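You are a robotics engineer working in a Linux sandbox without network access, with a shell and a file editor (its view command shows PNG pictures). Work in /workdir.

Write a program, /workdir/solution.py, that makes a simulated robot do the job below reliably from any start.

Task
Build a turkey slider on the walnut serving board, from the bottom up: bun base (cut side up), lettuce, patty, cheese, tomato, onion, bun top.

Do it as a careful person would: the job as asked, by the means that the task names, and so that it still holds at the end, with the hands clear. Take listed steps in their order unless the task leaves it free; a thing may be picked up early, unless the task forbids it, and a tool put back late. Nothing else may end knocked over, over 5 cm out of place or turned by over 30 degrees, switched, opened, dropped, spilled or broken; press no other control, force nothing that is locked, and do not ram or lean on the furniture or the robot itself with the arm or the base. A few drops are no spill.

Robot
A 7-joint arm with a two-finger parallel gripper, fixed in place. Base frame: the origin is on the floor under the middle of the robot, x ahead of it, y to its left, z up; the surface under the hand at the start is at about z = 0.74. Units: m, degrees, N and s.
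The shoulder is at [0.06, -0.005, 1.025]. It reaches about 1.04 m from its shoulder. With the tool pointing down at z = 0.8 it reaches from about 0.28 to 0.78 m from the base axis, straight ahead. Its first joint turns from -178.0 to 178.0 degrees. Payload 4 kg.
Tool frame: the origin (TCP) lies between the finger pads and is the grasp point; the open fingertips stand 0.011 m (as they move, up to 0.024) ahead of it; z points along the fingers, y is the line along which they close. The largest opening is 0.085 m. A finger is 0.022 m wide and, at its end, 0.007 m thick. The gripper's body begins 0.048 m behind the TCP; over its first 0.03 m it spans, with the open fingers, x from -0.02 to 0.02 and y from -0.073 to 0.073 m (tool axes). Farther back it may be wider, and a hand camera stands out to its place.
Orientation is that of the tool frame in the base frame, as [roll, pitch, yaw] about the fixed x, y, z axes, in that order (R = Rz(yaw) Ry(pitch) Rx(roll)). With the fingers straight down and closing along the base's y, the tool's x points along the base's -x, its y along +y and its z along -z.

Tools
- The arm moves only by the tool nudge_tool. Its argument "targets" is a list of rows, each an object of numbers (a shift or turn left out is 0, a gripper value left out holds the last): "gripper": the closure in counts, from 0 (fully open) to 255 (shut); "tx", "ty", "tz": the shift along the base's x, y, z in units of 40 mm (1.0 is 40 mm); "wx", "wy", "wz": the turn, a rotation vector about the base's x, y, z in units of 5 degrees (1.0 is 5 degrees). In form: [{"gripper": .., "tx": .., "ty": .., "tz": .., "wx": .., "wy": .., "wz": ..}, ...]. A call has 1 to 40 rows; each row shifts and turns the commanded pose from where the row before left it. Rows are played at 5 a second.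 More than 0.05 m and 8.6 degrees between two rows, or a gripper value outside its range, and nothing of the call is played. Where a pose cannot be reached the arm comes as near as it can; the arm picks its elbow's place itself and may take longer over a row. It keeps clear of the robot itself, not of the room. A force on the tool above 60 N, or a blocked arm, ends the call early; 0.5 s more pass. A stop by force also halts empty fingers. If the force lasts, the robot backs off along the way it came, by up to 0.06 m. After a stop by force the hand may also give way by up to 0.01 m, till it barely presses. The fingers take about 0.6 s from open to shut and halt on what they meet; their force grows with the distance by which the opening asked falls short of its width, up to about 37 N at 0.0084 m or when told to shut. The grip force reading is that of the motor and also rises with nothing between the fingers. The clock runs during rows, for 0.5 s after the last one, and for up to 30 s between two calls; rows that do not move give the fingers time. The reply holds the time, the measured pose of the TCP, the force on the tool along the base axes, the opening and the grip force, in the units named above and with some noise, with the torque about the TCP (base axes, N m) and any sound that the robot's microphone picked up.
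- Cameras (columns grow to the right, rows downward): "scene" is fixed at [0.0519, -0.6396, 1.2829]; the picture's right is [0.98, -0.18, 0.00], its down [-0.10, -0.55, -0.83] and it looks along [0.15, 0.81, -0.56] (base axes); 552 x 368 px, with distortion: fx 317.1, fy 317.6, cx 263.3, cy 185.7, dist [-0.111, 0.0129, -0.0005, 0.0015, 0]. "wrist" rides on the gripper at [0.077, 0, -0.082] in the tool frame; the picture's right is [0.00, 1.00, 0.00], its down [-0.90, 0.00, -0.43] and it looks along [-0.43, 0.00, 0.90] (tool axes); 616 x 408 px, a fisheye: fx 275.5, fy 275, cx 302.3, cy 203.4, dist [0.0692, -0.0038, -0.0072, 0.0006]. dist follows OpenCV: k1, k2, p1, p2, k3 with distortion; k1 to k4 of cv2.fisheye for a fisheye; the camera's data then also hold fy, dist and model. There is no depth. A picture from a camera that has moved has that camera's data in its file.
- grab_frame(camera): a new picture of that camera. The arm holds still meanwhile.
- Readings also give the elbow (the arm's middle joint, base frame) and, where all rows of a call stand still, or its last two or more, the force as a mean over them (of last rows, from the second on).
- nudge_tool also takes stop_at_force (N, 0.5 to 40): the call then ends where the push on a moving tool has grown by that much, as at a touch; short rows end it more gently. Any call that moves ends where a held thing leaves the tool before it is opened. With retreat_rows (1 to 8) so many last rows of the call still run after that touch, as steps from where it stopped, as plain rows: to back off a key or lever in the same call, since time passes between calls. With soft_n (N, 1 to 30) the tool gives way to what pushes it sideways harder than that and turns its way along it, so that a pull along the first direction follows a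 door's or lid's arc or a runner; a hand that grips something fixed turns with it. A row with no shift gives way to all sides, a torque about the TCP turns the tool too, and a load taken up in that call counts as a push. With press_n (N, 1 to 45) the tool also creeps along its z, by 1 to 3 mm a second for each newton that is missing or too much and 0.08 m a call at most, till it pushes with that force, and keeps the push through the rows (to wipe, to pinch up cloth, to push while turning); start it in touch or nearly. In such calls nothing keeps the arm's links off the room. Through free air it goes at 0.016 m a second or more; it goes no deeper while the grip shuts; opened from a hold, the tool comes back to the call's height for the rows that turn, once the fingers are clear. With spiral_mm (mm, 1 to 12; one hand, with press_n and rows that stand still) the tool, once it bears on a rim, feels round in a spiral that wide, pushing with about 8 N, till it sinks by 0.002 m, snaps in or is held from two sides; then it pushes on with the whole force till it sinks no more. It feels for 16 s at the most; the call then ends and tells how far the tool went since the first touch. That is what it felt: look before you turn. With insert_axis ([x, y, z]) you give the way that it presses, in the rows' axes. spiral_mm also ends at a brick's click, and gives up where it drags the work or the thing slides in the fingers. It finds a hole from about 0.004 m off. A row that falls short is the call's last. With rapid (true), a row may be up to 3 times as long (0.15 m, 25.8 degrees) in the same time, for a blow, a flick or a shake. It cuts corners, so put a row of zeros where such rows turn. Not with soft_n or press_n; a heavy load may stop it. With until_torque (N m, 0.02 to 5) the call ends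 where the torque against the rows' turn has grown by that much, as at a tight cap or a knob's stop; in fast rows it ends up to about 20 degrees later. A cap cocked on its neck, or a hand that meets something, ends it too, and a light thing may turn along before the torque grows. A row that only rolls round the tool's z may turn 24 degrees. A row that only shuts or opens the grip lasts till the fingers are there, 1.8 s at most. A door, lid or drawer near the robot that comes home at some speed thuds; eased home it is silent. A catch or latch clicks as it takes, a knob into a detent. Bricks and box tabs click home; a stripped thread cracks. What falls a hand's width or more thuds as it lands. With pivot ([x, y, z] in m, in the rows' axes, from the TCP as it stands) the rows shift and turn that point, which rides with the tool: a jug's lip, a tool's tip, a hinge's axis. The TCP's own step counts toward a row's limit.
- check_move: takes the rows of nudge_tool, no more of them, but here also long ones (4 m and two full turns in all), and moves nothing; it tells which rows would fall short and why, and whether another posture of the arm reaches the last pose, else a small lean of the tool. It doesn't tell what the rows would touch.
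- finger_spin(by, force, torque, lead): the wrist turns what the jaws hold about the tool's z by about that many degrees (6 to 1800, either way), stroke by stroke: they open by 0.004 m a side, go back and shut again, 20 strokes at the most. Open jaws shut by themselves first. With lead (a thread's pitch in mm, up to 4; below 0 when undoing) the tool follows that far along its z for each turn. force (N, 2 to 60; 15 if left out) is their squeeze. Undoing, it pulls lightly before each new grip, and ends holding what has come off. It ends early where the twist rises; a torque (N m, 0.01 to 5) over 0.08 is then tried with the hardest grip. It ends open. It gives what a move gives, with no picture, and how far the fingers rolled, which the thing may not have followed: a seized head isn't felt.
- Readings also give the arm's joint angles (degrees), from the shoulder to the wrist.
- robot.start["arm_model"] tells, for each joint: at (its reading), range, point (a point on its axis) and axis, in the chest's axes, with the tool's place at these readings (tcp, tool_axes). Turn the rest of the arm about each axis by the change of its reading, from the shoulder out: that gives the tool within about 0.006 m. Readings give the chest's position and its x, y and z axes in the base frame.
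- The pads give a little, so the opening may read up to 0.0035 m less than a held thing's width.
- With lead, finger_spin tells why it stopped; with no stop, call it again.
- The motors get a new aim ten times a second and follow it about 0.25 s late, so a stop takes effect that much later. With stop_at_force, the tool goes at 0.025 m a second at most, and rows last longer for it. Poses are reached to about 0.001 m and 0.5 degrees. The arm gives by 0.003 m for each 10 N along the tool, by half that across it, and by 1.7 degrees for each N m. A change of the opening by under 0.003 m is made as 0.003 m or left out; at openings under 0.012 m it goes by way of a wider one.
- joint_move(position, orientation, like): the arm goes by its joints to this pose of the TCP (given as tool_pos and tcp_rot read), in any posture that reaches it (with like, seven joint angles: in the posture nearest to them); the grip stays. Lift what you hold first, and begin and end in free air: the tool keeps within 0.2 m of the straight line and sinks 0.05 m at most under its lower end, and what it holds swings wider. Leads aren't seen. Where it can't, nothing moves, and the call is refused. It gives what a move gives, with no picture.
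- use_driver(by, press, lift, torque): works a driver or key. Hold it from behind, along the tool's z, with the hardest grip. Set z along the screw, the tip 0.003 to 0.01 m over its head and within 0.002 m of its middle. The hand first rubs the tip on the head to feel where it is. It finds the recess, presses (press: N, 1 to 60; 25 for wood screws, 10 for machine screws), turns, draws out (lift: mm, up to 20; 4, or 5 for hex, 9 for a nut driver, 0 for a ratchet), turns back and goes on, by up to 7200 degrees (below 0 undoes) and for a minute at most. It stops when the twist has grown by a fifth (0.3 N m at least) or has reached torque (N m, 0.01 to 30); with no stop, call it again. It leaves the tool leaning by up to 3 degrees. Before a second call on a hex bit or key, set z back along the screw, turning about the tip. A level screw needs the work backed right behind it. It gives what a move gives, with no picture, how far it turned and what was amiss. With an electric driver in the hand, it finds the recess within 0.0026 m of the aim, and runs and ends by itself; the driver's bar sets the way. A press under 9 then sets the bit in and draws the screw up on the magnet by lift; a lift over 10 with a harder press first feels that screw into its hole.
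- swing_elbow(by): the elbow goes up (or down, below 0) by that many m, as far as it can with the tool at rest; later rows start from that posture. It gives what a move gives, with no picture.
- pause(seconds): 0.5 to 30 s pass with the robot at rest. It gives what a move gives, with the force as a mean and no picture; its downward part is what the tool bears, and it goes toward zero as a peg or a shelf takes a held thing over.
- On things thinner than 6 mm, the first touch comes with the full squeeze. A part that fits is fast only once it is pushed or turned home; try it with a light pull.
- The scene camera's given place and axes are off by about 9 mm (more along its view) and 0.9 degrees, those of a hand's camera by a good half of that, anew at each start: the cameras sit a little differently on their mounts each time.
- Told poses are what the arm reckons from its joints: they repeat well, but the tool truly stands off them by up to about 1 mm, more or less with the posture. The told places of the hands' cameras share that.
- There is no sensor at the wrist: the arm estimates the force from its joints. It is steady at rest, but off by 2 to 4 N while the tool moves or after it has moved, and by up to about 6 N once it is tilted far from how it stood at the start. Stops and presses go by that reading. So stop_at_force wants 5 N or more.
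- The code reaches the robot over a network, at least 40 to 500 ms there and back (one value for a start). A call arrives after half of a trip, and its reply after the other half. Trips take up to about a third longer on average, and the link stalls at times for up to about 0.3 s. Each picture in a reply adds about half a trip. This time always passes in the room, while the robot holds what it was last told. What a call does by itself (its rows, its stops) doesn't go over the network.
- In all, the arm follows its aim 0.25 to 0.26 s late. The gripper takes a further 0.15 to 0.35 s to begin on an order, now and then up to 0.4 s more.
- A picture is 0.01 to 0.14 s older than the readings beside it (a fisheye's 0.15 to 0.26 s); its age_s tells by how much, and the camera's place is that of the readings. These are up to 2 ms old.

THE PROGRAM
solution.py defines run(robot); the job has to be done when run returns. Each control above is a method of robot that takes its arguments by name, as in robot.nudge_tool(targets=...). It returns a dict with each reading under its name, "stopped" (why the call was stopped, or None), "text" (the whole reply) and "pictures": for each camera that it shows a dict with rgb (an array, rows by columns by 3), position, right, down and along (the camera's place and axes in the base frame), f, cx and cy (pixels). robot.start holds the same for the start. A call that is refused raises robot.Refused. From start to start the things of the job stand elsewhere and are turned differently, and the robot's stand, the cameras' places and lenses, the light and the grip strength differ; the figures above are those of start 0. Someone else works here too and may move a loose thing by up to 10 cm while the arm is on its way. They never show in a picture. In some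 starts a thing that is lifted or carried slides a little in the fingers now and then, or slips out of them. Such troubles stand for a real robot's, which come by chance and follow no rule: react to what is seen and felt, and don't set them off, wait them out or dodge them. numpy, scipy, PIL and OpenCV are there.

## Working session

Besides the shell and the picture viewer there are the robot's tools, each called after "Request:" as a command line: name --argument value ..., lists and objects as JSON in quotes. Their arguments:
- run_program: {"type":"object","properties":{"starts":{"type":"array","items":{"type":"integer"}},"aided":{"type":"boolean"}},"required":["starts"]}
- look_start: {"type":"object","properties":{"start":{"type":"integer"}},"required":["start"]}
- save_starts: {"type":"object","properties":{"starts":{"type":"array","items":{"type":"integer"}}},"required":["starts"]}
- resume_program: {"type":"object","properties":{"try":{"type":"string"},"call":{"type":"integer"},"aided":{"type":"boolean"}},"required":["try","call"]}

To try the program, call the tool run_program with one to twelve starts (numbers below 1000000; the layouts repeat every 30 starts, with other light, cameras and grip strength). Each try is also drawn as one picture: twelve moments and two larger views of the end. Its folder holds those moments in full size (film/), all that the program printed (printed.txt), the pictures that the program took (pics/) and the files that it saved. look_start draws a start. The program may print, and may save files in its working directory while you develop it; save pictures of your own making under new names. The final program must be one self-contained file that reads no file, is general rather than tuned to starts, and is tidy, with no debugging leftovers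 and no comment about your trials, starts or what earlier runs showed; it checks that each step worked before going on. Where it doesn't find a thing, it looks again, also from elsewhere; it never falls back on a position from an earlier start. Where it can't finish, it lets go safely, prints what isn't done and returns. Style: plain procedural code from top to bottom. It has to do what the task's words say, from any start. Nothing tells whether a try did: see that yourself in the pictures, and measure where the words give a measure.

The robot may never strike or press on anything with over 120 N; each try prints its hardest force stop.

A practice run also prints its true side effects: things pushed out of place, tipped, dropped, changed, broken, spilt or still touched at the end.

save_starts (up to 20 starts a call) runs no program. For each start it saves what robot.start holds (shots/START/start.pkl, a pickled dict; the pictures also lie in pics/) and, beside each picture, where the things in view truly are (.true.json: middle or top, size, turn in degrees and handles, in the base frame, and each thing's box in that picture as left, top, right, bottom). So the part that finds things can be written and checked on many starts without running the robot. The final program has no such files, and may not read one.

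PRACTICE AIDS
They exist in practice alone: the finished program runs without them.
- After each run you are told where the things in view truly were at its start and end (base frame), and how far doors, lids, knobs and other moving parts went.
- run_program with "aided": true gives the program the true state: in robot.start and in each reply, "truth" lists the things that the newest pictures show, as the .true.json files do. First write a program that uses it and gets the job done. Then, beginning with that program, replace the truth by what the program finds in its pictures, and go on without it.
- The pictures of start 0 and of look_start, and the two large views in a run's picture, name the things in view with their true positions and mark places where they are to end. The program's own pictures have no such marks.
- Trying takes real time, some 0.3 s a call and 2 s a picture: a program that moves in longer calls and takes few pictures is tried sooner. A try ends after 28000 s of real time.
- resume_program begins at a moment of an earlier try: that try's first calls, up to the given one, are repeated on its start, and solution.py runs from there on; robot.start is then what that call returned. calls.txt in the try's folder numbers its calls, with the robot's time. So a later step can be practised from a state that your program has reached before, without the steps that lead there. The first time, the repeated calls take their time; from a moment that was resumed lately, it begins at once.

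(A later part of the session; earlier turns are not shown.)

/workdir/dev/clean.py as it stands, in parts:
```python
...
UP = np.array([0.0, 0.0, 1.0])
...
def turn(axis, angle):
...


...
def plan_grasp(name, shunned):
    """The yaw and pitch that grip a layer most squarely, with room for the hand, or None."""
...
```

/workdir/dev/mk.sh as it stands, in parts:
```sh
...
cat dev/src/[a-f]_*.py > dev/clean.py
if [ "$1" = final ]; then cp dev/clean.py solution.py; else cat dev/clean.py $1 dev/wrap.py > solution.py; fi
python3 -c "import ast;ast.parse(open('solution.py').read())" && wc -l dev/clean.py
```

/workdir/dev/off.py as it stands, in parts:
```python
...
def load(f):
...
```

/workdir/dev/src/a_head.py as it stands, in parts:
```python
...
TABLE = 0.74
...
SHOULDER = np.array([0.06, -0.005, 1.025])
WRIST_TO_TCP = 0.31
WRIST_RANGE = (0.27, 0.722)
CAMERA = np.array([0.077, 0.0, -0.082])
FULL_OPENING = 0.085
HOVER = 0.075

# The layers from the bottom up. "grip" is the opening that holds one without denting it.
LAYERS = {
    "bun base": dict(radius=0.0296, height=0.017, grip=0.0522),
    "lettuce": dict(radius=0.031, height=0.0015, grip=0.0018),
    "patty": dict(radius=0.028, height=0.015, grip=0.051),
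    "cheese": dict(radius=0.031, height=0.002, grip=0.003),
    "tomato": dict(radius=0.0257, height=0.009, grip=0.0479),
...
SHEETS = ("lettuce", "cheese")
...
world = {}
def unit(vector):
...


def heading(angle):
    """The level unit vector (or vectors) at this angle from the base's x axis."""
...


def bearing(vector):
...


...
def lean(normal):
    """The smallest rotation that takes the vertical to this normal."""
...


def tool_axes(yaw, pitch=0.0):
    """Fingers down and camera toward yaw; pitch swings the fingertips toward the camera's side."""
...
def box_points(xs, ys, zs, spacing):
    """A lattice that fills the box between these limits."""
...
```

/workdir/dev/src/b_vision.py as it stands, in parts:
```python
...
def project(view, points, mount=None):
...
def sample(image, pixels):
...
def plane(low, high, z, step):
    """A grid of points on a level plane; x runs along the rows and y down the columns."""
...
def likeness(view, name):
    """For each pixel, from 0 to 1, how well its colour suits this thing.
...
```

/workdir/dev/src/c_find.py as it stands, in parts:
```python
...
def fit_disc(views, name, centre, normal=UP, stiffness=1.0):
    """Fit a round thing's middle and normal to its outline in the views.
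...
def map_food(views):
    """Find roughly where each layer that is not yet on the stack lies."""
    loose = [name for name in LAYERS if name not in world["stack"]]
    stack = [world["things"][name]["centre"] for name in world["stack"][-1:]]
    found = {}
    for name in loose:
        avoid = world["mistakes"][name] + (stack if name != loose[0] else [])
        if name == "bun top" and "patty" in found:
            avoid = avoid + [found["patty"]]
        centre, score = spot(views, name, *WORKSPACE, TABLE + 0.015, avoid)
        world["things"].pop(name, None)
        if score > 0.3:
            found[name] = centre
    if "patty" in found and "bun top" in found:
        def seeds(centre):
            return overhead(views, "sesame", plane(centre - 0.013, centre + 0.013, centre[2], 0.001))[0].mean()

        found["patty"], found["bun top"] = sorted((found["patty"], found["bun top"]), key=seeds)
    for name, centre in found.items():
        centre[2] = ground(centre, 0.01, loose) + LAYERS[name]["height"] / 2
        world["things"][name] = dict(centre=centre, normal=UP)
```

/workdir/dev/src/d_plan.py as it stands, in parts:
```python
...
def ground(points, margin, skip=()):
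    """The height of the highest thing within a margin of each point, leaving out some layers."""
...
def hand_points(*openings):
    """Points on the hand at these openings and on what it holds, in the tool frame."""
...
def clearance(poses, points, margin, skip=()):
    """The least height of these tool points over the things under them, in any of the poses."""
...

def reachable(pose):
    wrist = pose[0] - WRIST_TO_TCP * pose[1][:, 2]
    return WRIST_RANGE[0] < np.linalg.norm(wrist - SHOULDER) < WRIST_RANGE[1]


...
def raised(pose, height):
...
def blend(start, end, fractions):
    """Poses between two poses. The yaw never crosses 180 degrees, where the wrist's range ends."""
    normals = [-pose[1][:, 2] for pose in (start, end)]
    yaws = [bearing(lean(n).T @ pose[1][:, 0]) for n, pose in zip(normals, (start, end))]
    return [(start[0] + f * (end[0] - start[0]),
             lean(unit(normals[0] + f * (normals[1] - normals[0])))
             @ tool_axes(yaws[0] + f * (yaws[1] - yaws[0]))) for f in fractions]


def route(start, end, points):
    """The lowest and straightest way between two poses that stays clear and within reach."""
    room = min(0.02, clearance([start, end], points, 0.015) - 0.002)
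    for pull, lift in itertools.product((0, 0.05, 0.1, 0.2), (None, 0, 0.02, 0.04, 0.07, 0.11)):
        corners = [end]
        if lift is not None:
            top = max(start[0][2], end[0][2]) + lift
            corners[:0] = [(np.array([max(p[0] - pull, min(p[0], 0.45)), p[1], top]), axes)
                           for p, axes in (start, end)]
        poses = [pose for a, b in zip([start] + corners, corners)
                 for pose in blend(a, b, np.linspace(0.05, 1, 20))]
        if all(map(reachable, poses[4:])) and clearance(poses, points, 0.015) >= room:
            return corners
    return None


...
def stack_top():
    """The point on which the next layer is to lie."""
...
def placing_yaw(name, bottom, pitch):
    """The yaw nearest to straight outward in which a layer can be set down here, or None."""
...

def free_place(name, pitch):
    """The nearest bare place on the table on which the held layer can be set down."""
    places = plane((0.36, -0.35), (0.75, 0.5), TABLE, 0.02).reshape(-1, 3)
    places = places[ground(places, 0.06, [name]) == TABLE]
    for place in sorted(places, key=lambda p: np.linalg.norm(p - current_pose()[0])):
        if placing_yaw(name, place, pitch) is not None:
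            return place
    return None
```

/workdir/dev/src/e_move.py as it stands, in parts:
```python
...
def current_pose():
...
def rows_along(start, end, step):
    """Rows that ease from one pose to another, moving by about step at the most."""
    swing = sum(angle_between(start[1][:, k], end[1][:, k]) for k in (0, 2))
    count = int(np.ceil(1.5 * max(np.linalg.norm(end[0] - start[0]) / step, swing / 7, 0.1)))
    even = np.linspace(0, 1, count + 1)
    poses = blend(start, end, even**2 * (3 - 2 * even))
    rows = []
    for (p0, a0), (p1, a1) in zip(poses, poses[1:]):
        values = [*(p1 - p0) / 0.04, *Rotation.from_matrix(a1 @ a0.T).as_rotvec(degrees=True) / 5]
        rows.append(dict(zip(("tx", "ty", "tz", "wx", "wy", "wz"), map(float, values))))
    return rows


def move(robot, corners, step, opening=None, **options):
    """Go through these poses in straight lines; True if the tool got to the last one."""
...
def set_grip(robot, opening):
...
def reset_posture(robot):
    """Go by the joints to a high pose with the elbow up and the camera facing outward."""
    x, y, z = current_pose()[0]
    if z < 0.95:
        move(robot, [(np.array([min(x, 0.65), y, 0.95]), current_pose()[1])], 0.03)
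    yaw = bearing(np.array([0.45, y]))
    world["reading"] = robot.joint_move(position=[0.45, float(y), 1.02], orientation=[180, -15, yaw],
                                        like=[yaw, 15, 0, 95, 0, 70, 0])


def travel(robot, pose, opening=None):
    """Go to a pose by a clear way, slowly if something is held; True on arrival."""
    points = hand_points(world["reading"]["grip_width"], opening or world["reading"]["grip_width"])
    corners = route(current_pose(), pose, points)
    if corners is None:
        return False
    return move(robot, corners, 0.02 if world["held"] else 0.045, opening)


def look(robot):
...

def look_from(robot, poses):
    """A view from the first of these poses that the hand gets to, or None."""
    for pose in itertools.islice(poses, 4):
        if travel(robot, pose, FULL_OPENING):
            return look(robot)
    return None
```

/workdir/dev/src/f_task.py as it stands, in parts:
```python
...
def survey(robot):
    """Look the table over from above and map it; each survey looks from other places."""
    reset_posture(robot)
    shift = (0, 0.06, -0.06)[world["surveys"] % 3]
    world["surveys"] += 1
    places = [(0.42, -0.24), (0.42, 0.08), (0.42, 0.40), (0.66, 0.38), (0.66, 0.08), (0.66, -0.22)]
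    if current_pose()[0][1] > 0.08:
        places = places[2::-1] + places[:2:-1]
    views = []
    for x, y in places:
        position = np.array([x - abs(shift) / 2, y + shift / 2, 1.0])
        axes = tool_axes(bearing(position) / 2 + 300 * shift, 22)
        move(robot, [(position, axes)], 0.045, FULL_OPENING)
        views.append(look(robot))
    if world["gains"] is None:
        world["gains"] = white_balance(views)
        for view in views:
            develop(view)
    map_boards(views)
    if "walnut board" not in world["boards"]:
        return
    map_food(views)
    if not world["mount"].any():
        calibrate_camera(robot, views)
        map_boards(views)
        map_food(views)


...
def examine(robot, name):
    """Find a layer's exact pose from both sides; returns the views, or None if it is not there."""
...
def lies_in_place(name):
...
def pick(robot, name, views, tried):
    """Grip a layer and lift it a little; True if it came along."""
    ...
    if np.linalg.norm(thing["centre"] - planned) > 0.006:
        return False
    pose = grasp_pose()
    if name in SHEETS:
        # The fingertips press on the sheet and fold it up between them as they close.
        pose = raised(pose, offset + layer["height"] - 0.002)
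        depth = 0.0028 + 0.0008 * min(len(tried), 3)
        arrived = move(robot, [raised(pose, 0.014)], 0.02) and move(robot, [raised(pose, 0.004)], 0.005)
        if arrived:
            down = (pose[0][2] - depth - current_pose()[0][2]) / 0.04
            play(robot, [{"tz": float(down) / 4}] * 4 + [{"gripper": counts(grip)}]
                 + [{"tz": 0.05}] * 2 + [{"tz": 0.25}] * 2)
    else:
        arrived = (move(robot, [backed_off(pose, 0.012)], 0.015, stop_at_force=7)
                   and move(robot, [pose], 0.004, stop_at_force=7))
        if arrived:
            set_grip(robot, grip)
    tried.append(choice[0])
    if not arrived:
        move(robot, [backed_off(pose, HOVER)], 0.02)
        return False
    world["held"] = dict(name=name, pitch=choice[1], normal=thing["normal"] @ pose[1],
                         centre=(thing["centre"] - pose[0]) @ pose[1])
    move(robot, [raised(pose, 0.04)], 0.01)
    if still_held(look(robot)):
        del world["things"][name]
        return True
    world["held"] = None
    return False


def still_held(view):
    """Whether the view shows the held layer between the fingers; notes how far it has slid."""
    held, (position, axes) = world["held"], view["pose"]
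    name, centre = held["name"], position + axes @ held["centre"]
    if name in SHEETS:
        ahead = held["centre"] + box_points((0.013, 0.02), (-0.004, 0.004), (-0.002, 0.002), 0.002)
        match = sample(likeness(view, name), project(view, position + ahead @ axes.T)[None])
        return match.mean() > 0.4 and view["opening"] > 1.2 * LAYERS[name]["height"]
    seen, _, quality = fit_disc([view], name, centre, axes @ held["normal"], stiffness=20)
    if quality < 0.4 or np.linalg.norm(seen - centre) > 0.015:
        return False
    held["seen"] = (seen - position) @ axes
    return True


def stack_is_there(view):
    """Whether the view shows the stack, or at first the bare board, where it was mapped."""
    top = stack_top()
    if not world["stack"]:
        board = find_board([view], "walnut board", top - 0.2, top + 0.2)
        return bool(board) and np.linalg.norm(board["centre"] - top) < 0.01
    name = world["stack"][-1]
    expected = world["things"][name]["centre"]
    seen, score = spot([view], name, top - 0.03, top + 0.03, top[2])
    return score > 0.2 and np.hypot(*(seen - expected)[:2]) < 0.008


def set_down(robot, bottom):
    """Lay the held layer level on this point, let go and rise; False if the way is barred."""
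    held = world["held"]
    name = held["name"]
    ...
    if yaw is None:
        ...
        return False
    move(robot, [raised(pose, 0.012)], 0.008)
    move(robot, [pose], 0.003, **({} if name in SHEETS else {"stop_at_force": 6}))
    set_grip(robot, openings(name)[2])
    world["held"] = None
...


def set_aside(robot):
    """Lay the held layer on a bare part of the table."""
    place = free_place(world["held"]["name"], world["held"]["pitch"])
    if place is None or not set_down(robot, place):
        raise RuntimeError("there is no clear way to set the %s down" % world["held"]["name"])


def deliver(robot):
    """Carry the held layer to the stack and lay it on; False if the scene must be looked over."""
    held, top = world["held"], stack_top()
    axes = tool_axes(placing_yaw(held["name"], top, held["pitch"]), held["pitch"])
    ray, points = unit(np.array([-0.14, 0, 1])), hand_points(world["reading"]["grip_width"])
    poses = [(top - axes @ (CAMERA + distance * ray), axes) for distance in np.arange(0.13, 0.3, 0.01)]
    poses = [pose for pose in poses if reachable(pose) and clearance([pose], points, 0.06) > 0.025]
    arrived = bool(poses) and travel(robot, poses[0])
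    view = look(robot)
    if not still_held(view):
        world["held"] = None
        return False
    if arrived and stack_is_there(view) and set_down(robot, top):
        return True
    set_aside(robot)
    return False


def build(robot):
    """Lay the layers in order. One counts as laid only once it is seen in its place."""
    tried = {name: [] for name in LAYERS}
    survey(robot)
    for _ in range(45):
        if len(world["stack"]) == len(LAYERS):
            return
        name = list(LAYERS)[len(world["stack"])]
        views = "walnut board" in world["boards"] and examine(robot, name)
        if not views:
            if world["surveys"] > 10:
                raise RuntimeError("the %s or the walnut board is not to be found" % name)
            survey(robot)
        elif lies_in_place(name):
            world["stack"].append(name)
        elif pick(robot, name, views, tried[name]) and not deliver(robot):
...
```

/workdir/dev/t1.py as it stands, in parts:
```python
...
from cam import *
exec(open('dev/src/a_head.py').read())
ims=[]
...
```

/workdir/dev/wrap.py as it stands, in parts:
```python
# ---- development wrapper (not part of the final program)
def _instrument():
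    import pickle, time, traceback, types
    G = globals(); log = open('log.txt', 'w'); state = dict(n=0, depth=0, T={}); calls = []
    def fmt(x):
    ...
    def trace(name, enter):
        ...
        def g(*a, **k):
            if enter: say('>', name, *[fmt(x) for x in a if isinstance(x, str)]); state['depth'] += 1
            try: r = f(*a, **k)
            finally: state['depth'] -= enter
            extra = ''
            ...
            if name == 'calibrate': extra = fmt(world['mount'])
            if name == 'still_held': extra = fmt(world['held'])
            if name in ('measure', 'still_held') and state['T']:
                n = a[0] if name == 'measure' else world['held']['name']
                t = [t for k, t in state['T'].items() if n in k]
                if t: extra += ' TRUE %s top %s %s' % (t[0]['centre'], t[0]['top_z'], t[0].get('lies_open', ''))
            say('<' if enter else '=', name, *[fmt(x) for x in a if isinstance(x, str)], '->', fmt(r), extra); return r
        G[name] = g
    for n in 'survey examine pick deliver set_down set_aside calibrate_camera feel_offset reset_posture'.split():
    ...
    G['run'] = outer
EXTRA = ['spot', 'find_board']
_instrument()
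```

```bash
cd /workdir; grep -v "spot\|find_board\|PIC" runs/014_start0/log.txt | cut -c1-230 | sed -n 18,62p
```

```text
    = calibrate -> (14 0.1315) [0.0019, -0.0011, 0.0025, -0.0036, 0.0049, 0.0109]
  < calibrate_camera -> None 
  = map_boards -> None {walnut board:{centre:[0.4811, 0.0601, 0.756] yaw:167.8} white board:{centre:[0.63, 0.2952, 0.749] yaw:90.21} blue board:{centre:[0.5604, -0.1881, 0.749] yaw:82.84}}{foot:([0.796, -0.115, 0.74] [0.832, 0.299
  = map_food -> None {bun base:[0.748, 0.31, 0.7485] lettuce:[0.586, 0.346, 0.7498] patty:[0.672, -0.064, 0.7475] cheese:[0.504, -0.232, 0.75] tomato:[0.38, 0.218, 0.7445] onion:[0.672, 0.026, 0.744] bun top:[0.668, -0.274, 0.754]
< survey -> None 
> examine bun base
  #22 nudge t54 [0.7364, 0.1842, 0.8126] [-157.6, -9.5, 20.8] F [-1.4, 0.1, 0.8] w 0.0851 0.1 e1.17 
  #24 nudge t57 [0.6451, 0.3832, 0.8125] [158.0, -9.2, 28.5] F [1.1, 3.3, 0.9] w 0.0851 0.1 e1.20 
  = fit_disc bun base -> ([0.745, 0.3112, 0.7539] [0.2638, 0.0099, 0.9645] 1) 
  = measure bun base -> True {centre:[0.745, 0.3112, 0.7539] normal:[0.2638, 0.0099, 0.9645]} TRUE [0.744, 0.311, 0.755] top 0.769 
< examine bun base -> (view view) 
= lies_in_place bun base -> False 
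> pick bun base
  = plan_grasp bun base -> (4.845 24) 
  #26 nudge t61 [0.7339, 0.3091, 0.8449] [-179.9, -8.6, 4.6] F [1.6, 0.4, 0.8] w 0.0752 0.0 e1.18 
  = fit_disc bun base -> ([0.745, 0.3115, 0.7539] [0.2636, 0.0035, 0.9646] 1) 
  = measure bun base -> True {centre:[0.745, 0.3115, 0.7539] normal:[0.2636, 0.0035, 0.9646]} TRUE [0.744, 0.311, 0.755] top 0.769 
  #28 nudge t64 [0.7425, 0.3103, 0.7827] [-178.9, -8.9, 4.4] F [0.2, 1.2, 0.9] w 0.0752 0.0 e1.15 
  #29 nudge t66 [0.7458, 0.3114, 0.7719] [-178.9, -8.9, 4.4] F [0.2, 0.7, 1.3] w 0.0752 0.1 e1.14 
  #30 nudge t68 [0.7457, 0.3115, 0.7715] [-178.8, -8.4, 4.4] F [0.5, 2.2, 1.3] w 0.0524 1.0 e1.14 
  #31 nudge t70 [0.7448, 0.3115, 0.8106] [-178.9, -8.9, 4.9] F [0.6, 0.2, -0.5] w 0.0524 0.7 e1.16 
  = fit_disc bun base -> ([0.7467, 0.3114, 0.7933] [0.268, 0.0068, 0.9634] 0.7179) 
  = still_held -> True {name:bun base pitch:24 normal:[0.4067, 0.0, -0.9135] centre:[-0.0026, 0.0, 0.0167] seen:[-0.0008, 0.0006, 0.0173]} TRUE [0.743, 0.311, 0.789] top 0.805 
< pick bun base -> True 
> deliver
  = fit_disc bun base -> ([0.7469, 0.3113, 0.7933] [0.2686, 0.0045, 0.9632] 0.7436) 
  = still_held -> True {name:bun base pitch:24 normal:[0.4067, 0.0, -0.9135] centre:[-0.0026, 0.0, 0.0167] seen:[-0.0007, 0.0007, 0.0174]} TRUE [0.743, 0.311, 0.789] top 0.804 
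  > set_aside
    > set_down
      #34 nudge t74 [0.7366, 0.4867, 0.8006] [-179.8, -24.5, 35.7] F [1.2, 1.0, 1.4] w 0.0524 0.1 e1.14 
      #35 nudge t76 [0.7368, 0.4874, 0.7772] [-179.7, -23.8, 36.2] F [-0.4, 1.8, 1.1] w 0.0524 0.5 e1.13 
      #36 nudge t78 [0.7365, 0.4876, 0.7657] [179.5, -23.8, 36.5] F [0.2, 1.3, 1.1] w 0.0524 0.8 e1.12 
      #37 nudge t79 [0.7364, 0.4876, 0.7657] [179.5, -23.8, 36.0] F [0.3, 1.1, 0.5] w 0.0692 0.1 e1.12 
      #38 nudge t82 [0.7361, 0.4873, 0.8254] [-180.0, -24.0, 36.2] F [-1.0, 0.1, 1.5] w 0.0692 0.0 e1.15 
    < set_down -> True 
  < set_aside -> None 
< deliver -> False 
> survey
  > reset_posture
    #39 nudge t84 [0.65, 0.4876, 0.9504] [-179.9, -23.9, 36.2] F [0.6, 0.7, -0.7] w 0.0692 0.1 e1.27 
    #40 joint t87 [0.45, 0.4873, 1.0206] [-180.0, -15.1, 47.2] F [-0.8, 0.7, 0.8] w 0.0692 0.1 e1.37 
  < reset_posture -> None 
  #41 nudge t89 [0.3899, 0.4294, 0.9995] [-179.9, -21.9, 42.1] F [0.3, 0.7, 0.0] w 0.0851 0.0 e1.42 
  #43 nudge t93 [0.3902, 0.11, 1.0002] [180.0, -21.9, 25.7] F [0.9, 2.3, 0.0] w 0.0851 0.1 e1.44 
  #45 nudge t96 [0.39, -0.2099, 0.9998] [179.8, -22.0, 3.8] F [0.5, 2.6, 0.2] w 0.0851 0.0 e1.42 
```

```bash
cd /workdir; sed -n 1078,1100p runs/014_start10/log.txt | cut -c1-230; timeout 100 python3 dev/pics.py 014_start4 128 133 135 137 143 148 014_start10 494:512 --c 3 --s 0.9
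```

```text
  = measure cheese -> True {centre:[0.409, 0.0162, 0.741] normal:[0.0, 0.0, 1.0] yaw:68.63 share:0.6954} TRUE [0.408, 0.016, 0.748] top 0.761 0.88
< examine cheese -> (view view) 
= lies_in_place cheese -> False 
> pick cheese
  = plan_grasp cheese -> (-61.37 0) 
  > feel_offset
    #498 nudge t999 [0.367, 0.052, 0.8036] [180.0, -0.1, -61.4] F [1.3, -0.1, -0.3] w 0.0288 0.1 e1.40 
    #499 nudge t1001 [0.3668, 0.0515, 0.7696] [180.0, 0.0, -61.4] F [0.0, -0.1, -0.1] w 0.0288 0.0 e1.38 
    #500 nudge t1003 [0.3672, 0.0511, 0.7637] [180.0, 0.0, -61.4] F [-0.1, 0.3, -0.1] w 0.0288 0.1 e1.38 STOP stopped in row 11: the force on the tool changed by as much as was asked; the commanded pose now lies on the row's line,
    #501 nudge t1005 [0.3667, 0.0516, 0.8039] [180.0, -0.1, -61.3] F [0.3, 0.1, 0.2] w 0.0288 0.2 e1.40 
  < feel_offset -> -9.128e-05 
  #502 nudge t1007 [0.409, 0.0162, 0.8411] [-179.8, 0.4, -61.8] F [-0.3, 2.0, 0.3] w 0.0288 0.1 e1.41 
  #503 PIC
  = spot cheese -> ([0.409, 0.0182, 0.741] 0.7854) 
  = fit_sheet cheese -> ([0.4084, 0.0185, 0.741] 66.04 0.8471) 
  = measure cheese -> True {centre:[0.4084, 0.0185, 0.741] normal:[0.0, 0.0, 1.0] yaw:66.04 share:0.8471} TRUE [0.408, 0.016, 0.748] top 0.761 0.88
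  #504 nudge t1009 [0.4089, 0.0182, 0.7805] [180.0, 0.1, -61.3] F [1.6, 1.5, 3.7] w 0.0288 0.6 e1.38 
  #505 nudge t1010 [0.4078, 0.0186, 0.7735] [-179.4, -0.2, -61.2] F [-0.8, -0.1, 13.4] w 0.0288 0.0 e1.37 
  #506 nudge t1012 [0.4077, 0.0181, 0.7661] [-179.8, -0.2, -61.3] F [2.3, 1.7, 2.9] w 0.0284 0.0 e1.37 STOP stopped in row 4: the force on the tool passed its limit at 72 N (the readings are from after the stop); the commanded pos
  #507 nudge t1014 [0.4084, 0.0185, 0.8059] [-179.7, -0.2, -61.3] F [-0.3, 1.2, 0.9] w 0.0288 0.1 e1.39 
  #508 PIC
  = still_held -> True {name:cheese pitch:0 normal:[0.0, 0.0, -1.0] centre:[0.0, 0.0, 0.0248]} TRUE [0.404, 0.015, 0.745] top 0.752 0.97
< pick cheese -> True 
```

View /workdir/dev/s.png

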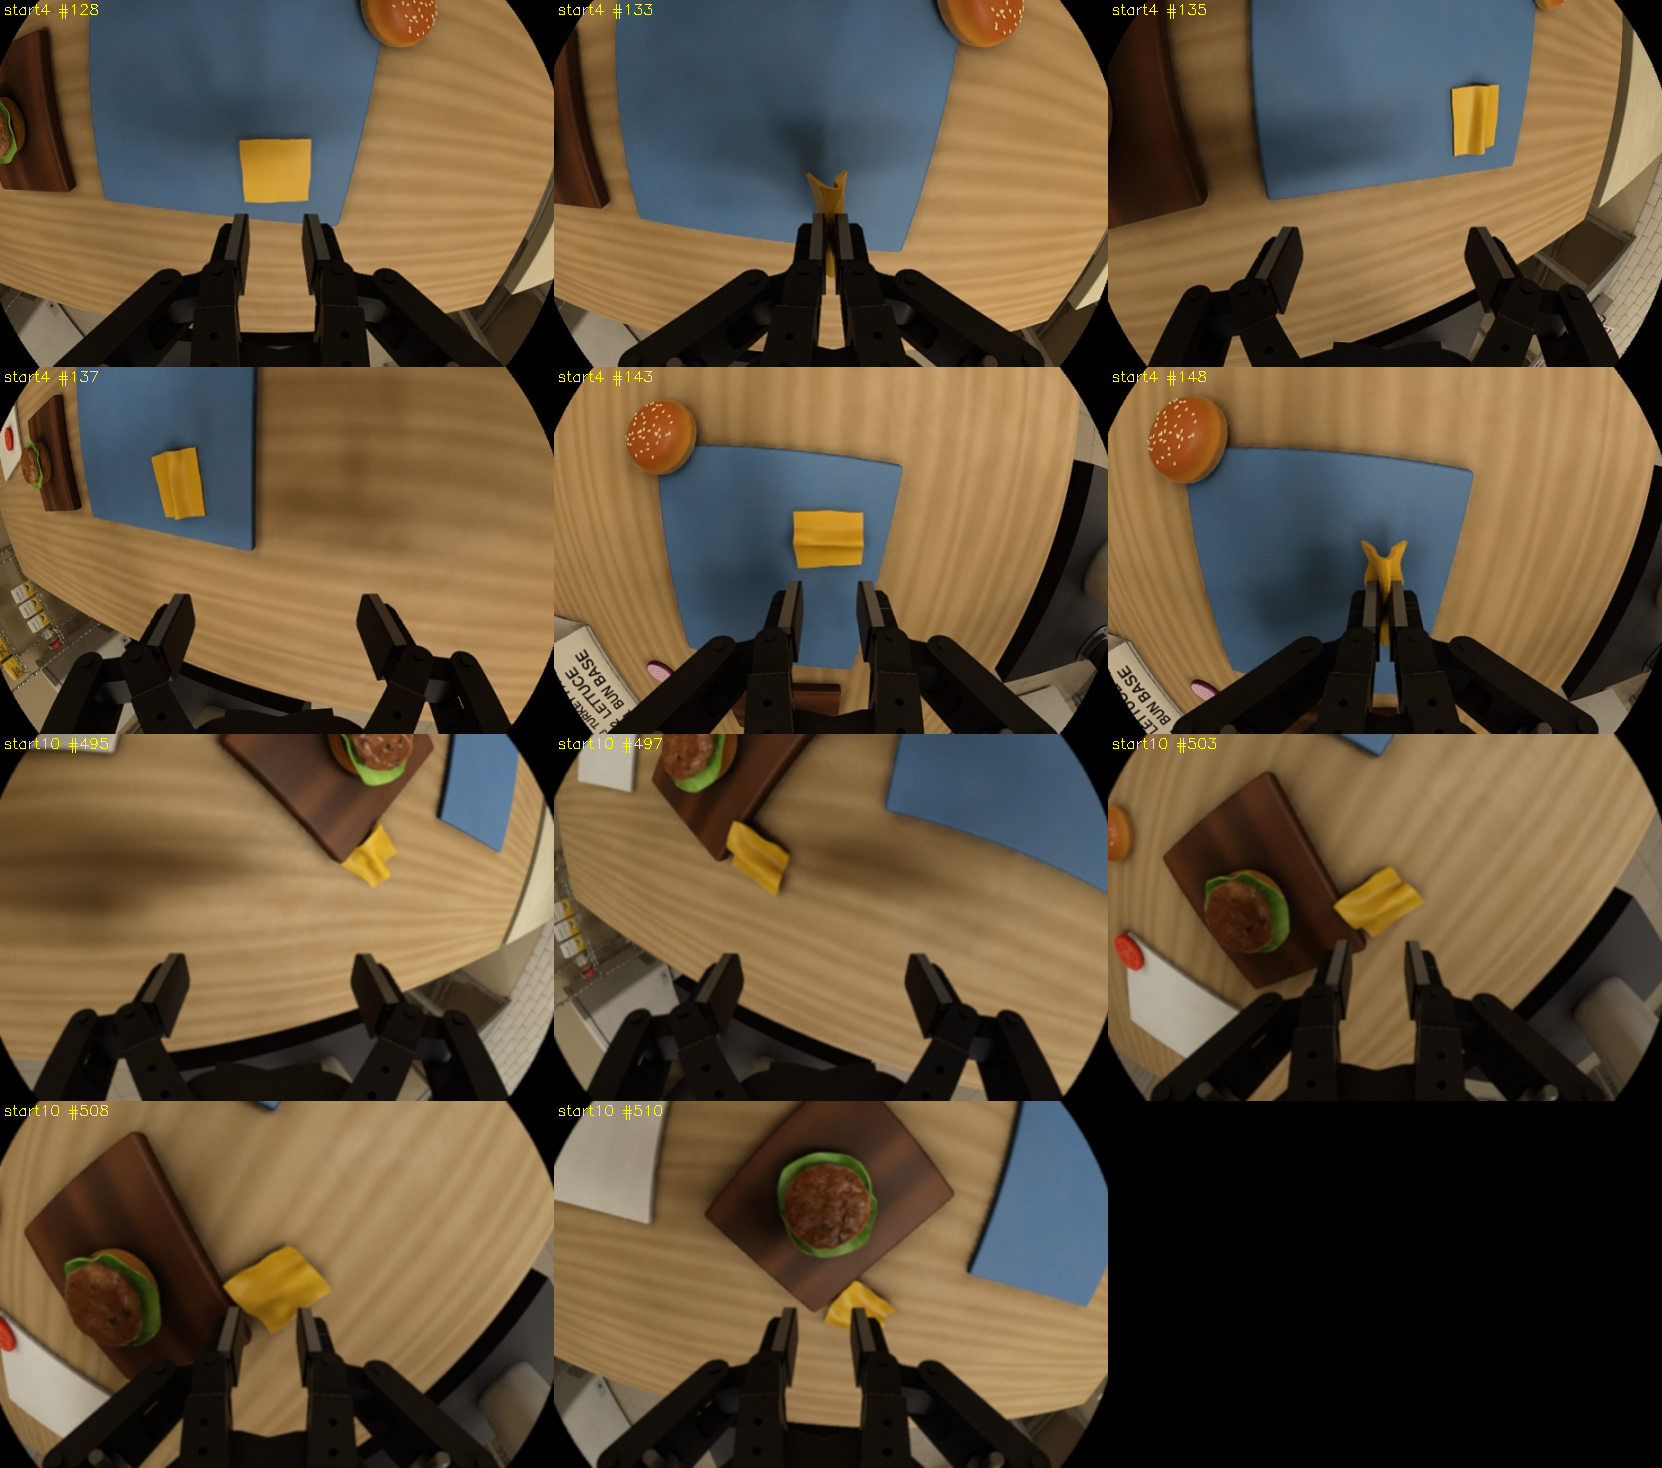

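```bash
cd /workdir; ls shots/0 shots/0/pics; python3 - <<'E'
import json,glob
t=json.load(open(glob.glob('shots/0/pics/*scene.true.json')[0]))
print(type(t)); 
for x in (t if isinstance(t,list) else t['things']): print(x)
E
cat dev/off.py; cat runs/014_start4/printed.txt | tail -20
```

```text
shots/0:
pics
start.pkl

shots/0/pics:
000_scene.json
000_scene.png
000_scene.true.json
000_wrist.json
000_wrist.png
000_wrist.true.json
<class 'dict'>
{'name': 'bun base', 'centre': [0.744, 0.311, 0.755], 'corners': [[0.773, 0.319, 0.754], [0.733, 0.338, 0.757], [0.717, 0.3, 0.756], [0.756, 0.284, 0.756]], 'top_z': 0.769, 'box': [395, 141, 412, 152]}
{'name': 'lettuce leaf', 'centre': [0.585, 0.346, 0.75], 'corners': [[0.616, 0.369, 0.751], [0.564, 0.378, 0.751], [0.556, 0.323, 0.751], [0.605, 0.315, 0.751]], 'top_z': 0.751, 'own_corners': [[0.564, 0.378, 0.751], [0.556, 0.323, 0.751], [0.605, 0.315, 0.751], [0.616, 0.369, 0.751]], 'lies_open': 1.0, 'box': [351, 142, 369, 152]}
{'name': 'fried turkey patty', 'centre': [0.672, -0.065, 0.752], 'corners': [[0.699, -0.059, 0.748], [0.67, -0.037, 0.745], [0.644, -0.066, 0.754], [0.672, -0.093, 0.758]], 'top_z': 0.763, 'box': [439, 204, 461, 218]}
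{'name': 'cheese slice', 'centre': [0.503, -0.232, 0.75], 'corners': [[0.531, -0.259, 0.75], [0.53, -0.204, 0.75], [0.476, -0.206, 0.75], [0.477, -0.26, 0.75]], 'top_z': 0.75, 'own_corners': [[0.476, -0.206, 0.75], [0.477, -0.26, 0.75], [0.531, -0.259, 0.75], [0.53, -0.204, 0.75]], 'lies_open': 1.0, 'box': [417, 255, 452, 278]}
{'name': 'tomato slice', 'centre': [0.375, 0.223, 0.745], 'corners': [[0.399, 0.231, 0.744], [0.367, 0.247, 0.745], [0.351, 0.215, 0.744], [0.383, 0.199, 0.745]], 'top_z': 0.749, 'box': [308, 165, 324, 175]}
{'name': 'red onion slice', 'centre': [0.671, 0.024, 0.744], 'corners': [[0.694, 0.026, 0.744], [0.669, 0.048, 0.744], [0.647, 0.022, 0.744], [0.673, 0.001, 0.744]], 'top_z': 0.748, 'box': [423, 189, 440, 201]}
{'name': 'bun top', 'centre': [0.666, -0.274, 0.757], 'corners': [[0.688, -0.292, 0.748], [0.683, -0.251, 0.75], [0.641, -0.256, 0.754], [0.646, -0.298, 0.752]], 'top_z': 0.774, 'box': [489, 253, 519, 280]}
{'name': 'walnut serving board', 'centre': [0.479, 0.06, 0.748], 'size': [0.16, 0.13, 0.016], 'yaw': -12.0, 'tilt': 0, 'foot_top_z': [0.74, 0.756], 'box': [336, 180, 402, 210]}
{'name': 'prep board', 'centre': [0.559, -0.189, 0.744], 'size': [0.23, 0.2, 0.009], 'yaw': -97.0, 'tilt': 0, 'foot_top_z': [0.74, 0.749], 'box': [384, 217, 511, 295]}
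import pickle,numpy as np,cv2,glob,sys
for f in sorted(glob.glob('/workdir/dev/src/[a-d]_*.py')): exec(compile(open(f).read(),f,'exec'))
np.set_printoptions(precision=1,suppress=True,linewidth=200)
NM={'bun base':'bun base','lettuce':'lettuce leaf','patty':'fried turkey patty','cheese':'cheese slice','tomato':'tomato slice','onion':'red onion slice','bun top':'bun top','walnut board':'walnut serving board','white board':'prep boardTrue','blue board':'prep boardFalse'}
def load(f):
    d=pickle.load(open(f,'rb')); world.clear(); world.update(mount=np.zeros(6),exposure=150.,card=None,boards={},things={},stack=[],held=None,mistakes={n:[] for n in LAYERS})
    V=[make_view(x['pic'],(x['pos'],x['R']),0.085) for x in d['D']]
    world['gains']=white_balance(V[:6])
    for v,x in zip(V,d['D']): develop(v); v['tag']=x['tag']
    return V,{k:d['T'][v] for k,v in NM.items()},d['T']['recipe card']
FILES=sorted(glob.glob('/workdir/runs/013_start*/data.pkl'))
Not done (too many attempts have failed). Missing from the slider: cheese, tomato, onion, bun top.
```

```bash
cd /workdir; python3 - <<'E'
import re
def sub(f,a,b):
    p='dev/src/'+f; s=open(p).read(); assert s.count(a)==1,(f,a,s.count(a)); open(p,'w').write(s.replace(a,b))
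sub('a_head.py','height=0.015, grip=0.051)','height=0.015, grip=0.052)')
sub('a_head.py','height=0.002, grip=0.003)','height=0.002, grip=0.0033)')
sub('a_head.py','HOVER = 0.075\n','HOVER = 0.075\nATTEMPTS = 45\n')
sub('c_find.py','''        avoid = world["mistakes"][name] + (stack if name != loose[0] else [])
''','''        avoid = stack if name != loose[0] else []
''')
sub('d_plan.py','''def reachable(pose):
    wrist = pose[0] - WRIST_TO_TCP * pose[1][:, 2]
    return WRIST_RANGE[0] < np.linalg.norm(wrist - SHOULDER) < WRIST_RANGE[1]
''','''def overreach(pose):
    """The vector by which a pose would put the wrist too far from the shoulder, or too near."""
    arm = pose[0] - WRIST_TO_TCP * pose[1][:, 2] - SHOULDER
    length = np.linalg.norm(arm)
    return arm * (1 - np.clip(length, *WRIST_RANGE) / length)


def reachable(pose):
    return not overreach(pose).any()
''')
sub('d_plan.py','''    """Poses between two poses. The yaw never crosses 180 degrees, where the wrist's range ends."""
    normals = [-pose[1][:, 2] for pose in (start, end)]
    yaws = [bearing(lean(n).T @ pose[1][:, 0]) for n, pose in zip(normals, (start, end))]
    return [(start[0] + f * (end[0] - start[0]),
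             lean(unit(normals[0] + f * (normals[1] - normals[0])))
             @ tool_axes(yaws[0] + f * (yaws[1] - yaws[0]))) for f in fractions]
''','''    """Poses within reach between two poses; the yaw never winds past 180 degrees."""
    normals = [-pose[1][:, 2] for pose in (start, end)]
    yaws = [bearing(lean(n).T @ pose[1][:, 0]) for n, pose in zip(normals, (start, end))]
    poses = [(start[0] + f * (end[0] - start[0]),
              lean(unit(normals[0] + f * (normals[1] - normals[0])))
              @ tool_axes(yaws[0] + f * (yaws[1] - yaws[0]))) for f in fractions]
    return [(pose[0] - overreach(pose), pose[1]) for pose in poses]
''')
sub('d_plan.py','''    """The lowest and straightest way between two poses that stays clear and within reach."""
    room = min(0.02, clearance([start, end], points, 0.015) - 0.002)
    for pull, lift in itertools.product((0, 0.05, 0.1, 0.2), (None, 0, 0.02, 0.04, 0.07, 0.11)):
        corners = [end]
        if lift is not None:
            top = max(start[0][2], end[0][2]) + lift
            corners[:0] = [(np.array([max(p[0] - pull, min(p[0], 0.45)), p[1], top]), axes)
                           for p, axes in (start, end)]
        poses = [pose for a, b in zip([start] + corners, corners)
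                 for pose in blend(a, b, np.linspace(0.05, 1, 20))]
        if all(map(reachable, poses[4:])) and clearance(poses, points, 0.015) >= room:
            return corners
    return None
''','''    """The corners of the lowest and straightest clear way between two poses, or None."""
    rooms = [min(0.02, clearance([pose], points, 0.012) - 0.002) for pose in (start, end)]
    for pull, lift in itertools.product((0, 0.05, 0.1, 0.2), (None, 0, 0.02, 0.04, 0.07, 0.11)):
        corners, needed = [end], [max(rooms)]
        if lift is not None:
            top = max(start[0][2], end[0][2]) + lift
            highs = [(np.array([max(p[0] - pull, min(p[0], 0.45)), p[1], top]), axes)
                     for p, axes in (start, end)]
            corners[:0] = [(pose[0] - overreach(pose), pose[1]) for pose in highs]
            needed = [rooms[0], 0.018, rooms[1]]
        if all(clearance(blend(a, b, np.linspace(0.04, 1, 25)), points, 0.012) >= room
               for a, b, room in zip([start] + corners, corners, needed)):
            return corners
    return None
''')
sub('d_plan.py','''def free_place(name, pitch):
    """The nearest bare place on the table on which the held layer can be set down."""
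    places = plane((0.36, -0.35), (0.75, 0.5), TABLE, 0.02).reshape(-1, 3)
    places = places[ground(places, 0.06, [name]) == TABLE]
    for place in sorted(places, key=lambda p: np.linalg.norm(p - current_pose()[0])):
        if placing_yaw(name, place, pitch) is not None:
            return place
    return None
''','''def stack_viewpoints():
    """Poses, the lowest first, that show the stack ahead of the held layer."""
    held, top = world["held"], stack_top()
    yaw = placing_yaw(held["name"], top, held["pitch"])
    points, ray = hand_points(world["reading"]["grip_width"]), unit(np.array([-0.14, 0, 1]))
    for pitch, distance in itertools.product((held["pitch"], 0, 15), np.arange(0.13, 0.26, 0.01)):
        axes = tool_axes(yaw, pitch)
        pose = (top - axes @ (CAMERA + distance * ray), axes)
        if reachable(pose) and clearance([pose], points, 0.06) > 0.025:
            yield pose


def free_places():
    """Bare places on the table, those near the hand and well within reach first."""
    places = plane((0.34, -0.4), (0.72, 0.55), TABLE, 0.02).reshape(-1, 3)
    return sorted(places[ground(places, 0.06) == TABLE],
                  key=lambda p: np.linalg.norm(p - current_pose()[0])
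                  + 2 * abs(np.hypot(*(p - SHOULDER)[:2]) - 0.5))
''')
sub('e_move.py','''    count = int(np.ceil(1.5 * max(np.linalg.norm(end[0] - start[0]) / step, swing / 7, 0.1)))
    even = np.linspace(0, 1, count + 1)
    poses = blend(start, end, even**2 * (3 - 2 * even))
''','''    way = np.diff([pose[0] for pose in blend(start, end, np.linspace(0, 1, 21))], axis=0)
    count = int(np.ceil(1.5 * max(20 * np.linalg.norm(way, axis=1).max() / step, swing / 7, 0.1)))
    even = np.arange(1, count + 1) / count
    poses = [start] + blend(start, end, even**2 * (3 - 2 * even))
''')
sub('e_move.py','''    x, y, z = current_pose()[0]
    if z < 0.95:
        move(robot, [(np.array([min(x, 0.65), y, 0.95]), current_pose()[1])], 0.03)
    yaw = bearing(np.array([0.45, y]))
    world["reading"] = robot.joint_move(position=[0.45, float(y), 1.02], orientation=[180, -15, yaw],
                                        like=[yaw, 15, 0, 95, 0, 70, 0])
''','''    (x, y, z), axes = current_pose()
    if z < 0.95:
        move(robot, [(np.array([min(x, 0.65), y, 0.95]), axes)], 0.03)
    yaw = bearing(np.array([x, y]))
    world["reading"] = robot.joint_move(position=(SHOULDER + 0.42 * heading(yaw)).tolist(),
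                                        orientation=[180, -15, yaw], like=[yaw, 15, 0, 95, 0, 70, 0])
''')
sub('e_move.py','''def look_from(robot, poses):
    """A view from the first of these poses that the hand gets to, or None."""
    for pose in itertools.islice(poses, 4):
        if travel(robot, pose, FULL_OPENING):''','''def look_from(robot, poses):
    """A view from the first of these poses that the empty hand gets to, or None."""
    for pose in itertools.islice(poses, 4):
        if travel(robot, pose, FULL_OPENING):''')
sub('f_task.py','''places = [(0.42, -0.24), (0.42, 0.08), (0.42, 0.40), (0.66, 0.38), (0.66, 0.08), (0.66, -0.22)]''','''places = [(0.37, -0.24), (0.37, 0.08), (0.37, 0.40), (0.64, 0.38), (0.64, 0.08), (0.64, -0.22)]''')
sub('f_task.py','''        position = np.array([x - abs(shift) / 2, y + shift / 2, 1.0])
        axes = tool_axes(bearing(position) / 2 + 300 * shift, 22)
        move(robot, [(position, axes)], 0.045, FULL_OPENING)''','''        position = np.array([x + shift / 3, y + shift / 2, 1.0])
        axes = tool_axes(bearing(position) / 2 + 300 * shift, 22)
        move(robot, [(position, axes)], 0.04, 0.02)''')
sub('e_move.py','0.02 if world["held"] else 0.045','0.02 if world["held"] else 0.04')
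sub('f_task.py','''        if arrived:
            down = (pose[0][2] - depth - current_pose()[0][2]) / 0.04
''','''        if arrived:
            touching = world["reading"]["wrist_force"][2] > 8
            down = 0 if touching else (pose[0][2] - depth - current_pose()[0][2]) / 0.04
''')
sub('f_task.py','''    if still_held(look(robot)):
        del world["things"][name]
        return True
    world["held"] = None
    return False
''','''    if not still_held(look(robot)):
        return False
    del world["things"][name]
    return True
''')
s=open('dev/src/f_task.py').read()
a=s.index('def still_held'); b=s.index('def stack_is_there')
s=s[:a]+'''def still_held(view):
    """Whether the layer is still between the fingers: a sheet is felt, the others are seen."""
    held, (position, axes) = world["held"], view["pose"]
    name, layer = held["name"], LAYERS[held["name"]]
    if name in SHEETS:
        there = 0.001 < view["opening"] < 0.012 and world["reading"]["finger_force"] > 1.5
    else:
        # A layer that stayed behind on the table shows only beyond the front half of this face.
        rear = box_points((-0.6, 0.1), (-0.4, 0.4), (0, 0), 0.1) * layer["radius"]
        rear[:, 2] = -rear[:, :2] @ held["normal"][:2] / held["normal"][2]
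        face = held["centre"] + held["normal"] * layer["height"] / 2 + rear
        cover = sample(likeness(view, name), project(view, position + face @ axes.T)[None]).mean()
        there = cover > 0.3
        seen, _, quality = fit_disc([view], name, position + axes @ held["centre"], axes @ held["normal"], stiffness=20)
        held["seen"] = (seen - position) @ axes - held["centre"]; held["q"] = quality; held["cover"] = cover
    if not there:
        world["held"] = None
    return there


'''+s[b:]
a=s.index('def set_aside'); b=len(s)
s=s[:a]+'''def set_aside(robot):
    """Lay the held layer on a bare part of the table; True once the hand is empty."""
    for place in free_places()[:40:4]:
        if not still_held(look(robot)) or set_down(robot, place):
            return True
    return False


def deliver(robot):
    """Carry the held layer to the stack and lay it on; False if the scene must be looked over."""
    pose = next(stack_viewpoints(), None)
    arrived = pose is not None and travel(robot, pose)
    view = look(robot)
    if not still_held(view):
        return False
    doubtful = arrived and not stack_is_there(view)
    if not doubtful and set_down(robot, stack_top()):
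        return True
    if not set_aside(robot):
        raise RuntimeError("there is no clear way to set the %s down" % world["held"]["name"])
    if doubtful:
        del world["stack"][-1:]
    return False


def build(robot):
    """Lay the layers in order. One counts as laid only once it is seen in its place."""
    tried = {name: [] for name in LAYERS}
    survey(robot)
    for _ in range(ATTEMPTS):
        name = list(LAYERS)[len(world["stack"])]
        views = "walnut board" in world["boards"] and examine(robot, name)
        if not views:
            if world["surveys"] > ATTEMPTS / 4:
                raise RuntimeError("the %s or the walnut board is not to be found" % name)
            survey(robot)
        elif lies_in_place(name):
            world["stack"].append(name)
            if len(world["stack"]) == len(LAYERS):
                return
        elif pick(robot, name, views, tried[name]) and not deliver(robot):
            survey(robot)
    raise RuntimeError("too many attempts have failed")


def run(robot):
    world.clear()
    world.update(reading=robot.start, mount=np.zeros(6), gains=None, exposure=150.0, surveys=0,
                 boards={}, card=None, things={}, stack=[], held=None)
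    try:
        build(robot)
        print("The slider is built.")
    except (RuntimeError, robot.Refused) as trouble:
        print("Not done (%s). Missing from the slider: %s."
              % (trouble, ", ".join(list(LAYERS)[len(world["stack"]):])))
        if world["held"] and not set_aside(robot):
            set_grip(robot, FULL_OPENING)
    reset_posture(robot)
'''
open('dev/src/f_task.py','w').write(s)
sub('f_task.py','''    move(robot, [raised(pose, 0.012)], 0.008)
    move(robot, [pose], 0.003, **({} if name in SHEETS else {"stop_at_force": 6}))
''','''    if move(robot, [raised(pose, 0.012)], 0.008):
        move(robot, [pose], 0.003, **({} if name in SHEETS else {"stop_at_force": 6}))
''')
s=open('dev/wrap.py').read()
s=s.replace("            try: r = f(*a, **k)\n","            held = world.get('held')\n            try: r = f(*a, **k)\n")
s=s.replace("extra = fmt(world['held'])","extra = fmt(held)").replace("else world['held']['name']","else held['name']")
s=s.replace("                if t: extra += ' TRUE %s top %s %s' % (t[0]['centre'], t[0]['top_z'], t[0].get('lies_open', ''))\n","                if t: extra += ' TRUE %s top %s %s' % (t[0]['centre'], t[0]['top_z'], t[0].get('lies_open', ''))\n                if t and name == 'still_held': extra += ' TRUEOFF ' + fmt((np.array(t[0]['centre']) - a[0]['pose'][0]) @ a[0]['pose'][1] - held['centre'])\n")
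s=s.replace("_instrument()\n","_instrument()\nATTEMPTS = 22\n") if False else s.replace("EXTRA = [","ATTEMPTS = 22\nEXTRA = [")
open('dev/wrap.py','w').write(s)
E
grep -n "ATTEMPTS" dev/wrap.py; dev/mk.sh
python3 - <<'E'
import json,glob
for f in sorted(glob.glob('/workdir/shots/0/pics/*.true.json')):
    t=json.load(open(f)); print([x['name'] for x in t['things']], t.keys())
import pickle
d=pickle.load(open('/workdir/runs/014_start0/calls.pkl','rb')); print(d['T'].keys()); print(d['T'].get('recipe card'))
E
```

```text
61:ATTEMPTS = 22
1063 dev/clean.py
['bun base', 'lettuce leaf', 'fried turkey patty', 'cheese slice', 'tomato slice', 'red onion slice', 'bun top', 'walnut serving board', 'prep board'] dict_keys(['time_s', 'things'])
['bun base', 'lettuce leaf', 'fried turkey patty', 'cheese slice', 'tomato slice', 'red onion slice', 'bun top', 'walnut serving board', 'prep board'] dict_keys(['time_s', 'things'])
dict_keys(['bun base', 'lettuce leaf', 'fried turkey patty', 'cheese slice', 'tomato slice', 'red onion slice', 'bun top', 'walnut serving board', 'prep board', 'recipe card'])
{'name': 'recipe card', 'centre': [0.896, 0.08, 0.873], 'size': [0.42, 0.18, 0.266], 'yaw': -95.0, 'tilt': 0, 'foot_top_z': [0.74, 1.006]}
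```

```bash
cd /workdir; cat > dev/tplan.py <<'E'
import sys,glob,json,types,time,numpy as np
exec(open('/workdir/dev/clean.py').read())
class Fake:
    def __init__(s): s.p=np.array([0.45,0,1.0]); s.R=tool_axes(0,10); s.w=0.085
    def rd(s): return dict(tool_pos=s.p.tolist(),tcp_rot=Rotation.from_matrix(s.R).as_euler('xyz',degrees=True).tolist(),grip_width=s.w,stopped=None,wrist_force=[0,0,0],finger_force=5)
    def nudge_tool(s,targets,**k):
        for r in targets:
            d=np.array([r.get(a,0) for a in('tx','ty','tz')])*0.04; w=np.array([r.get(a,0) for a in('wx','wy','wz')])*5
            assert np.linalg.norm(d)<0.05 and np.linalg.norm(w)<8.6,(d,w)
            s.p=s.p+d; s.R=Rotation.from_rotvec(w,degrees=True).as_matrix()@s.R
            if 'gripper' in r: s.w=0.085*(1-r['gripper']/255)
        return s.rd()
look=lambda robot: dict(a=1)
measure=lambda n,v: True
still_held=lambda v: True
stack_is_there=lambda v: True
NM={'bun base':'bun base','lettuce':'lettuce leaf','patty':'fried turkey patty','cheese':'cheese slice','tomato':'tomato slice','onion':'red onion slice','bun top':'bun top'}
rng=np.random.default_rng(int(sys.argv[1])); t0=time.time()
for it in range(int(sys.argv[2])):
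    rb=Fake(); world.clear(); fx=rng.uniform(0.78,0.84)
    world.update(reading=rb.rd(),mount=np.zeros(6),things={},stack=[],held=None,card=dict(foot=(np.array([fx,-0.13,TABLE]),np.array([fx,0.29,TABLE])),back=np.array([1.,0,0])),
      boards={'walnut board':dict(centre=np.array([rng.uniform(0.42,0.68),rng.uniform(-0.06,0.24),0.756]),yaw=rng.uniform(0,180))})
    for n in LAYERS:
        while True:
            c=np.array([rng.uniform(0.32,0.87),rng.uniform(-0.38,0.57),TABLE])
            if np.hypot(*c[:2])<0.9 and ground(c,0.045)==TABLE: break
        nr=UP if n in SHEETS or rng.random()<0.5 else turn(heading(rng.uniform(0,360)),rng.uniform(10,27))@UP
        world['things'][n]=dict(centre=c+UP*(LAYERS[n]['height']/2+LAYERS[n]['radius']*np.hypot(*nr[:2])),normal=nr,yaw=rng.uniform(0,90))
    for n in LAYERS:
        th=dict(world['things'][n]); why=None
        v=examine(rb,n)
        if not v: why='examine'
        elif not pick(rb,n,v,[]): why='pick %s'%(plan_grasp(n,[]),)
        else:
            pt=world['held']['pitch']
            if not deliver(rb): why='deliver %s'%pt
            elif not examine(rb,n): why='verify'
        if why: print(it,n,why,th['centre'].round(3),'r%.2f'%np.hypot(*th['centre'][:2]),th['normal'].round(2),'card %.2f'%fx,'stack',stack_top().round(2))
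        world['held']=None; world['things'][n]=dict(centre=stack_top()+UP*LAYERS[n]['height']/2,normal=UP); world['stack'].append(n)
        if why: rb.p=np.array([0.45,0,1.0]); rb.R=tool_axes(0,10); world['reading']=rb.rd()
print('done',time.time()-t0)
E
(timeout 500 python3 dev/tplan.py 1 15 > /tmp/p1.txt 2>&1 &  timeout 500 python3 dev/tplan.py 2 15 > /tmp/p2.txt 2>&1; wait); cat /tmp/p1.txt /tmp/p2.txt
```

```text
done 12.476415395736694
14 bun base pick None [0.785 0.438 0.761] r0.90 [0.26 0.34 0.9 ] card 0.83 stack [0.58 0.19 0.76]
done 13.19002914428711
```

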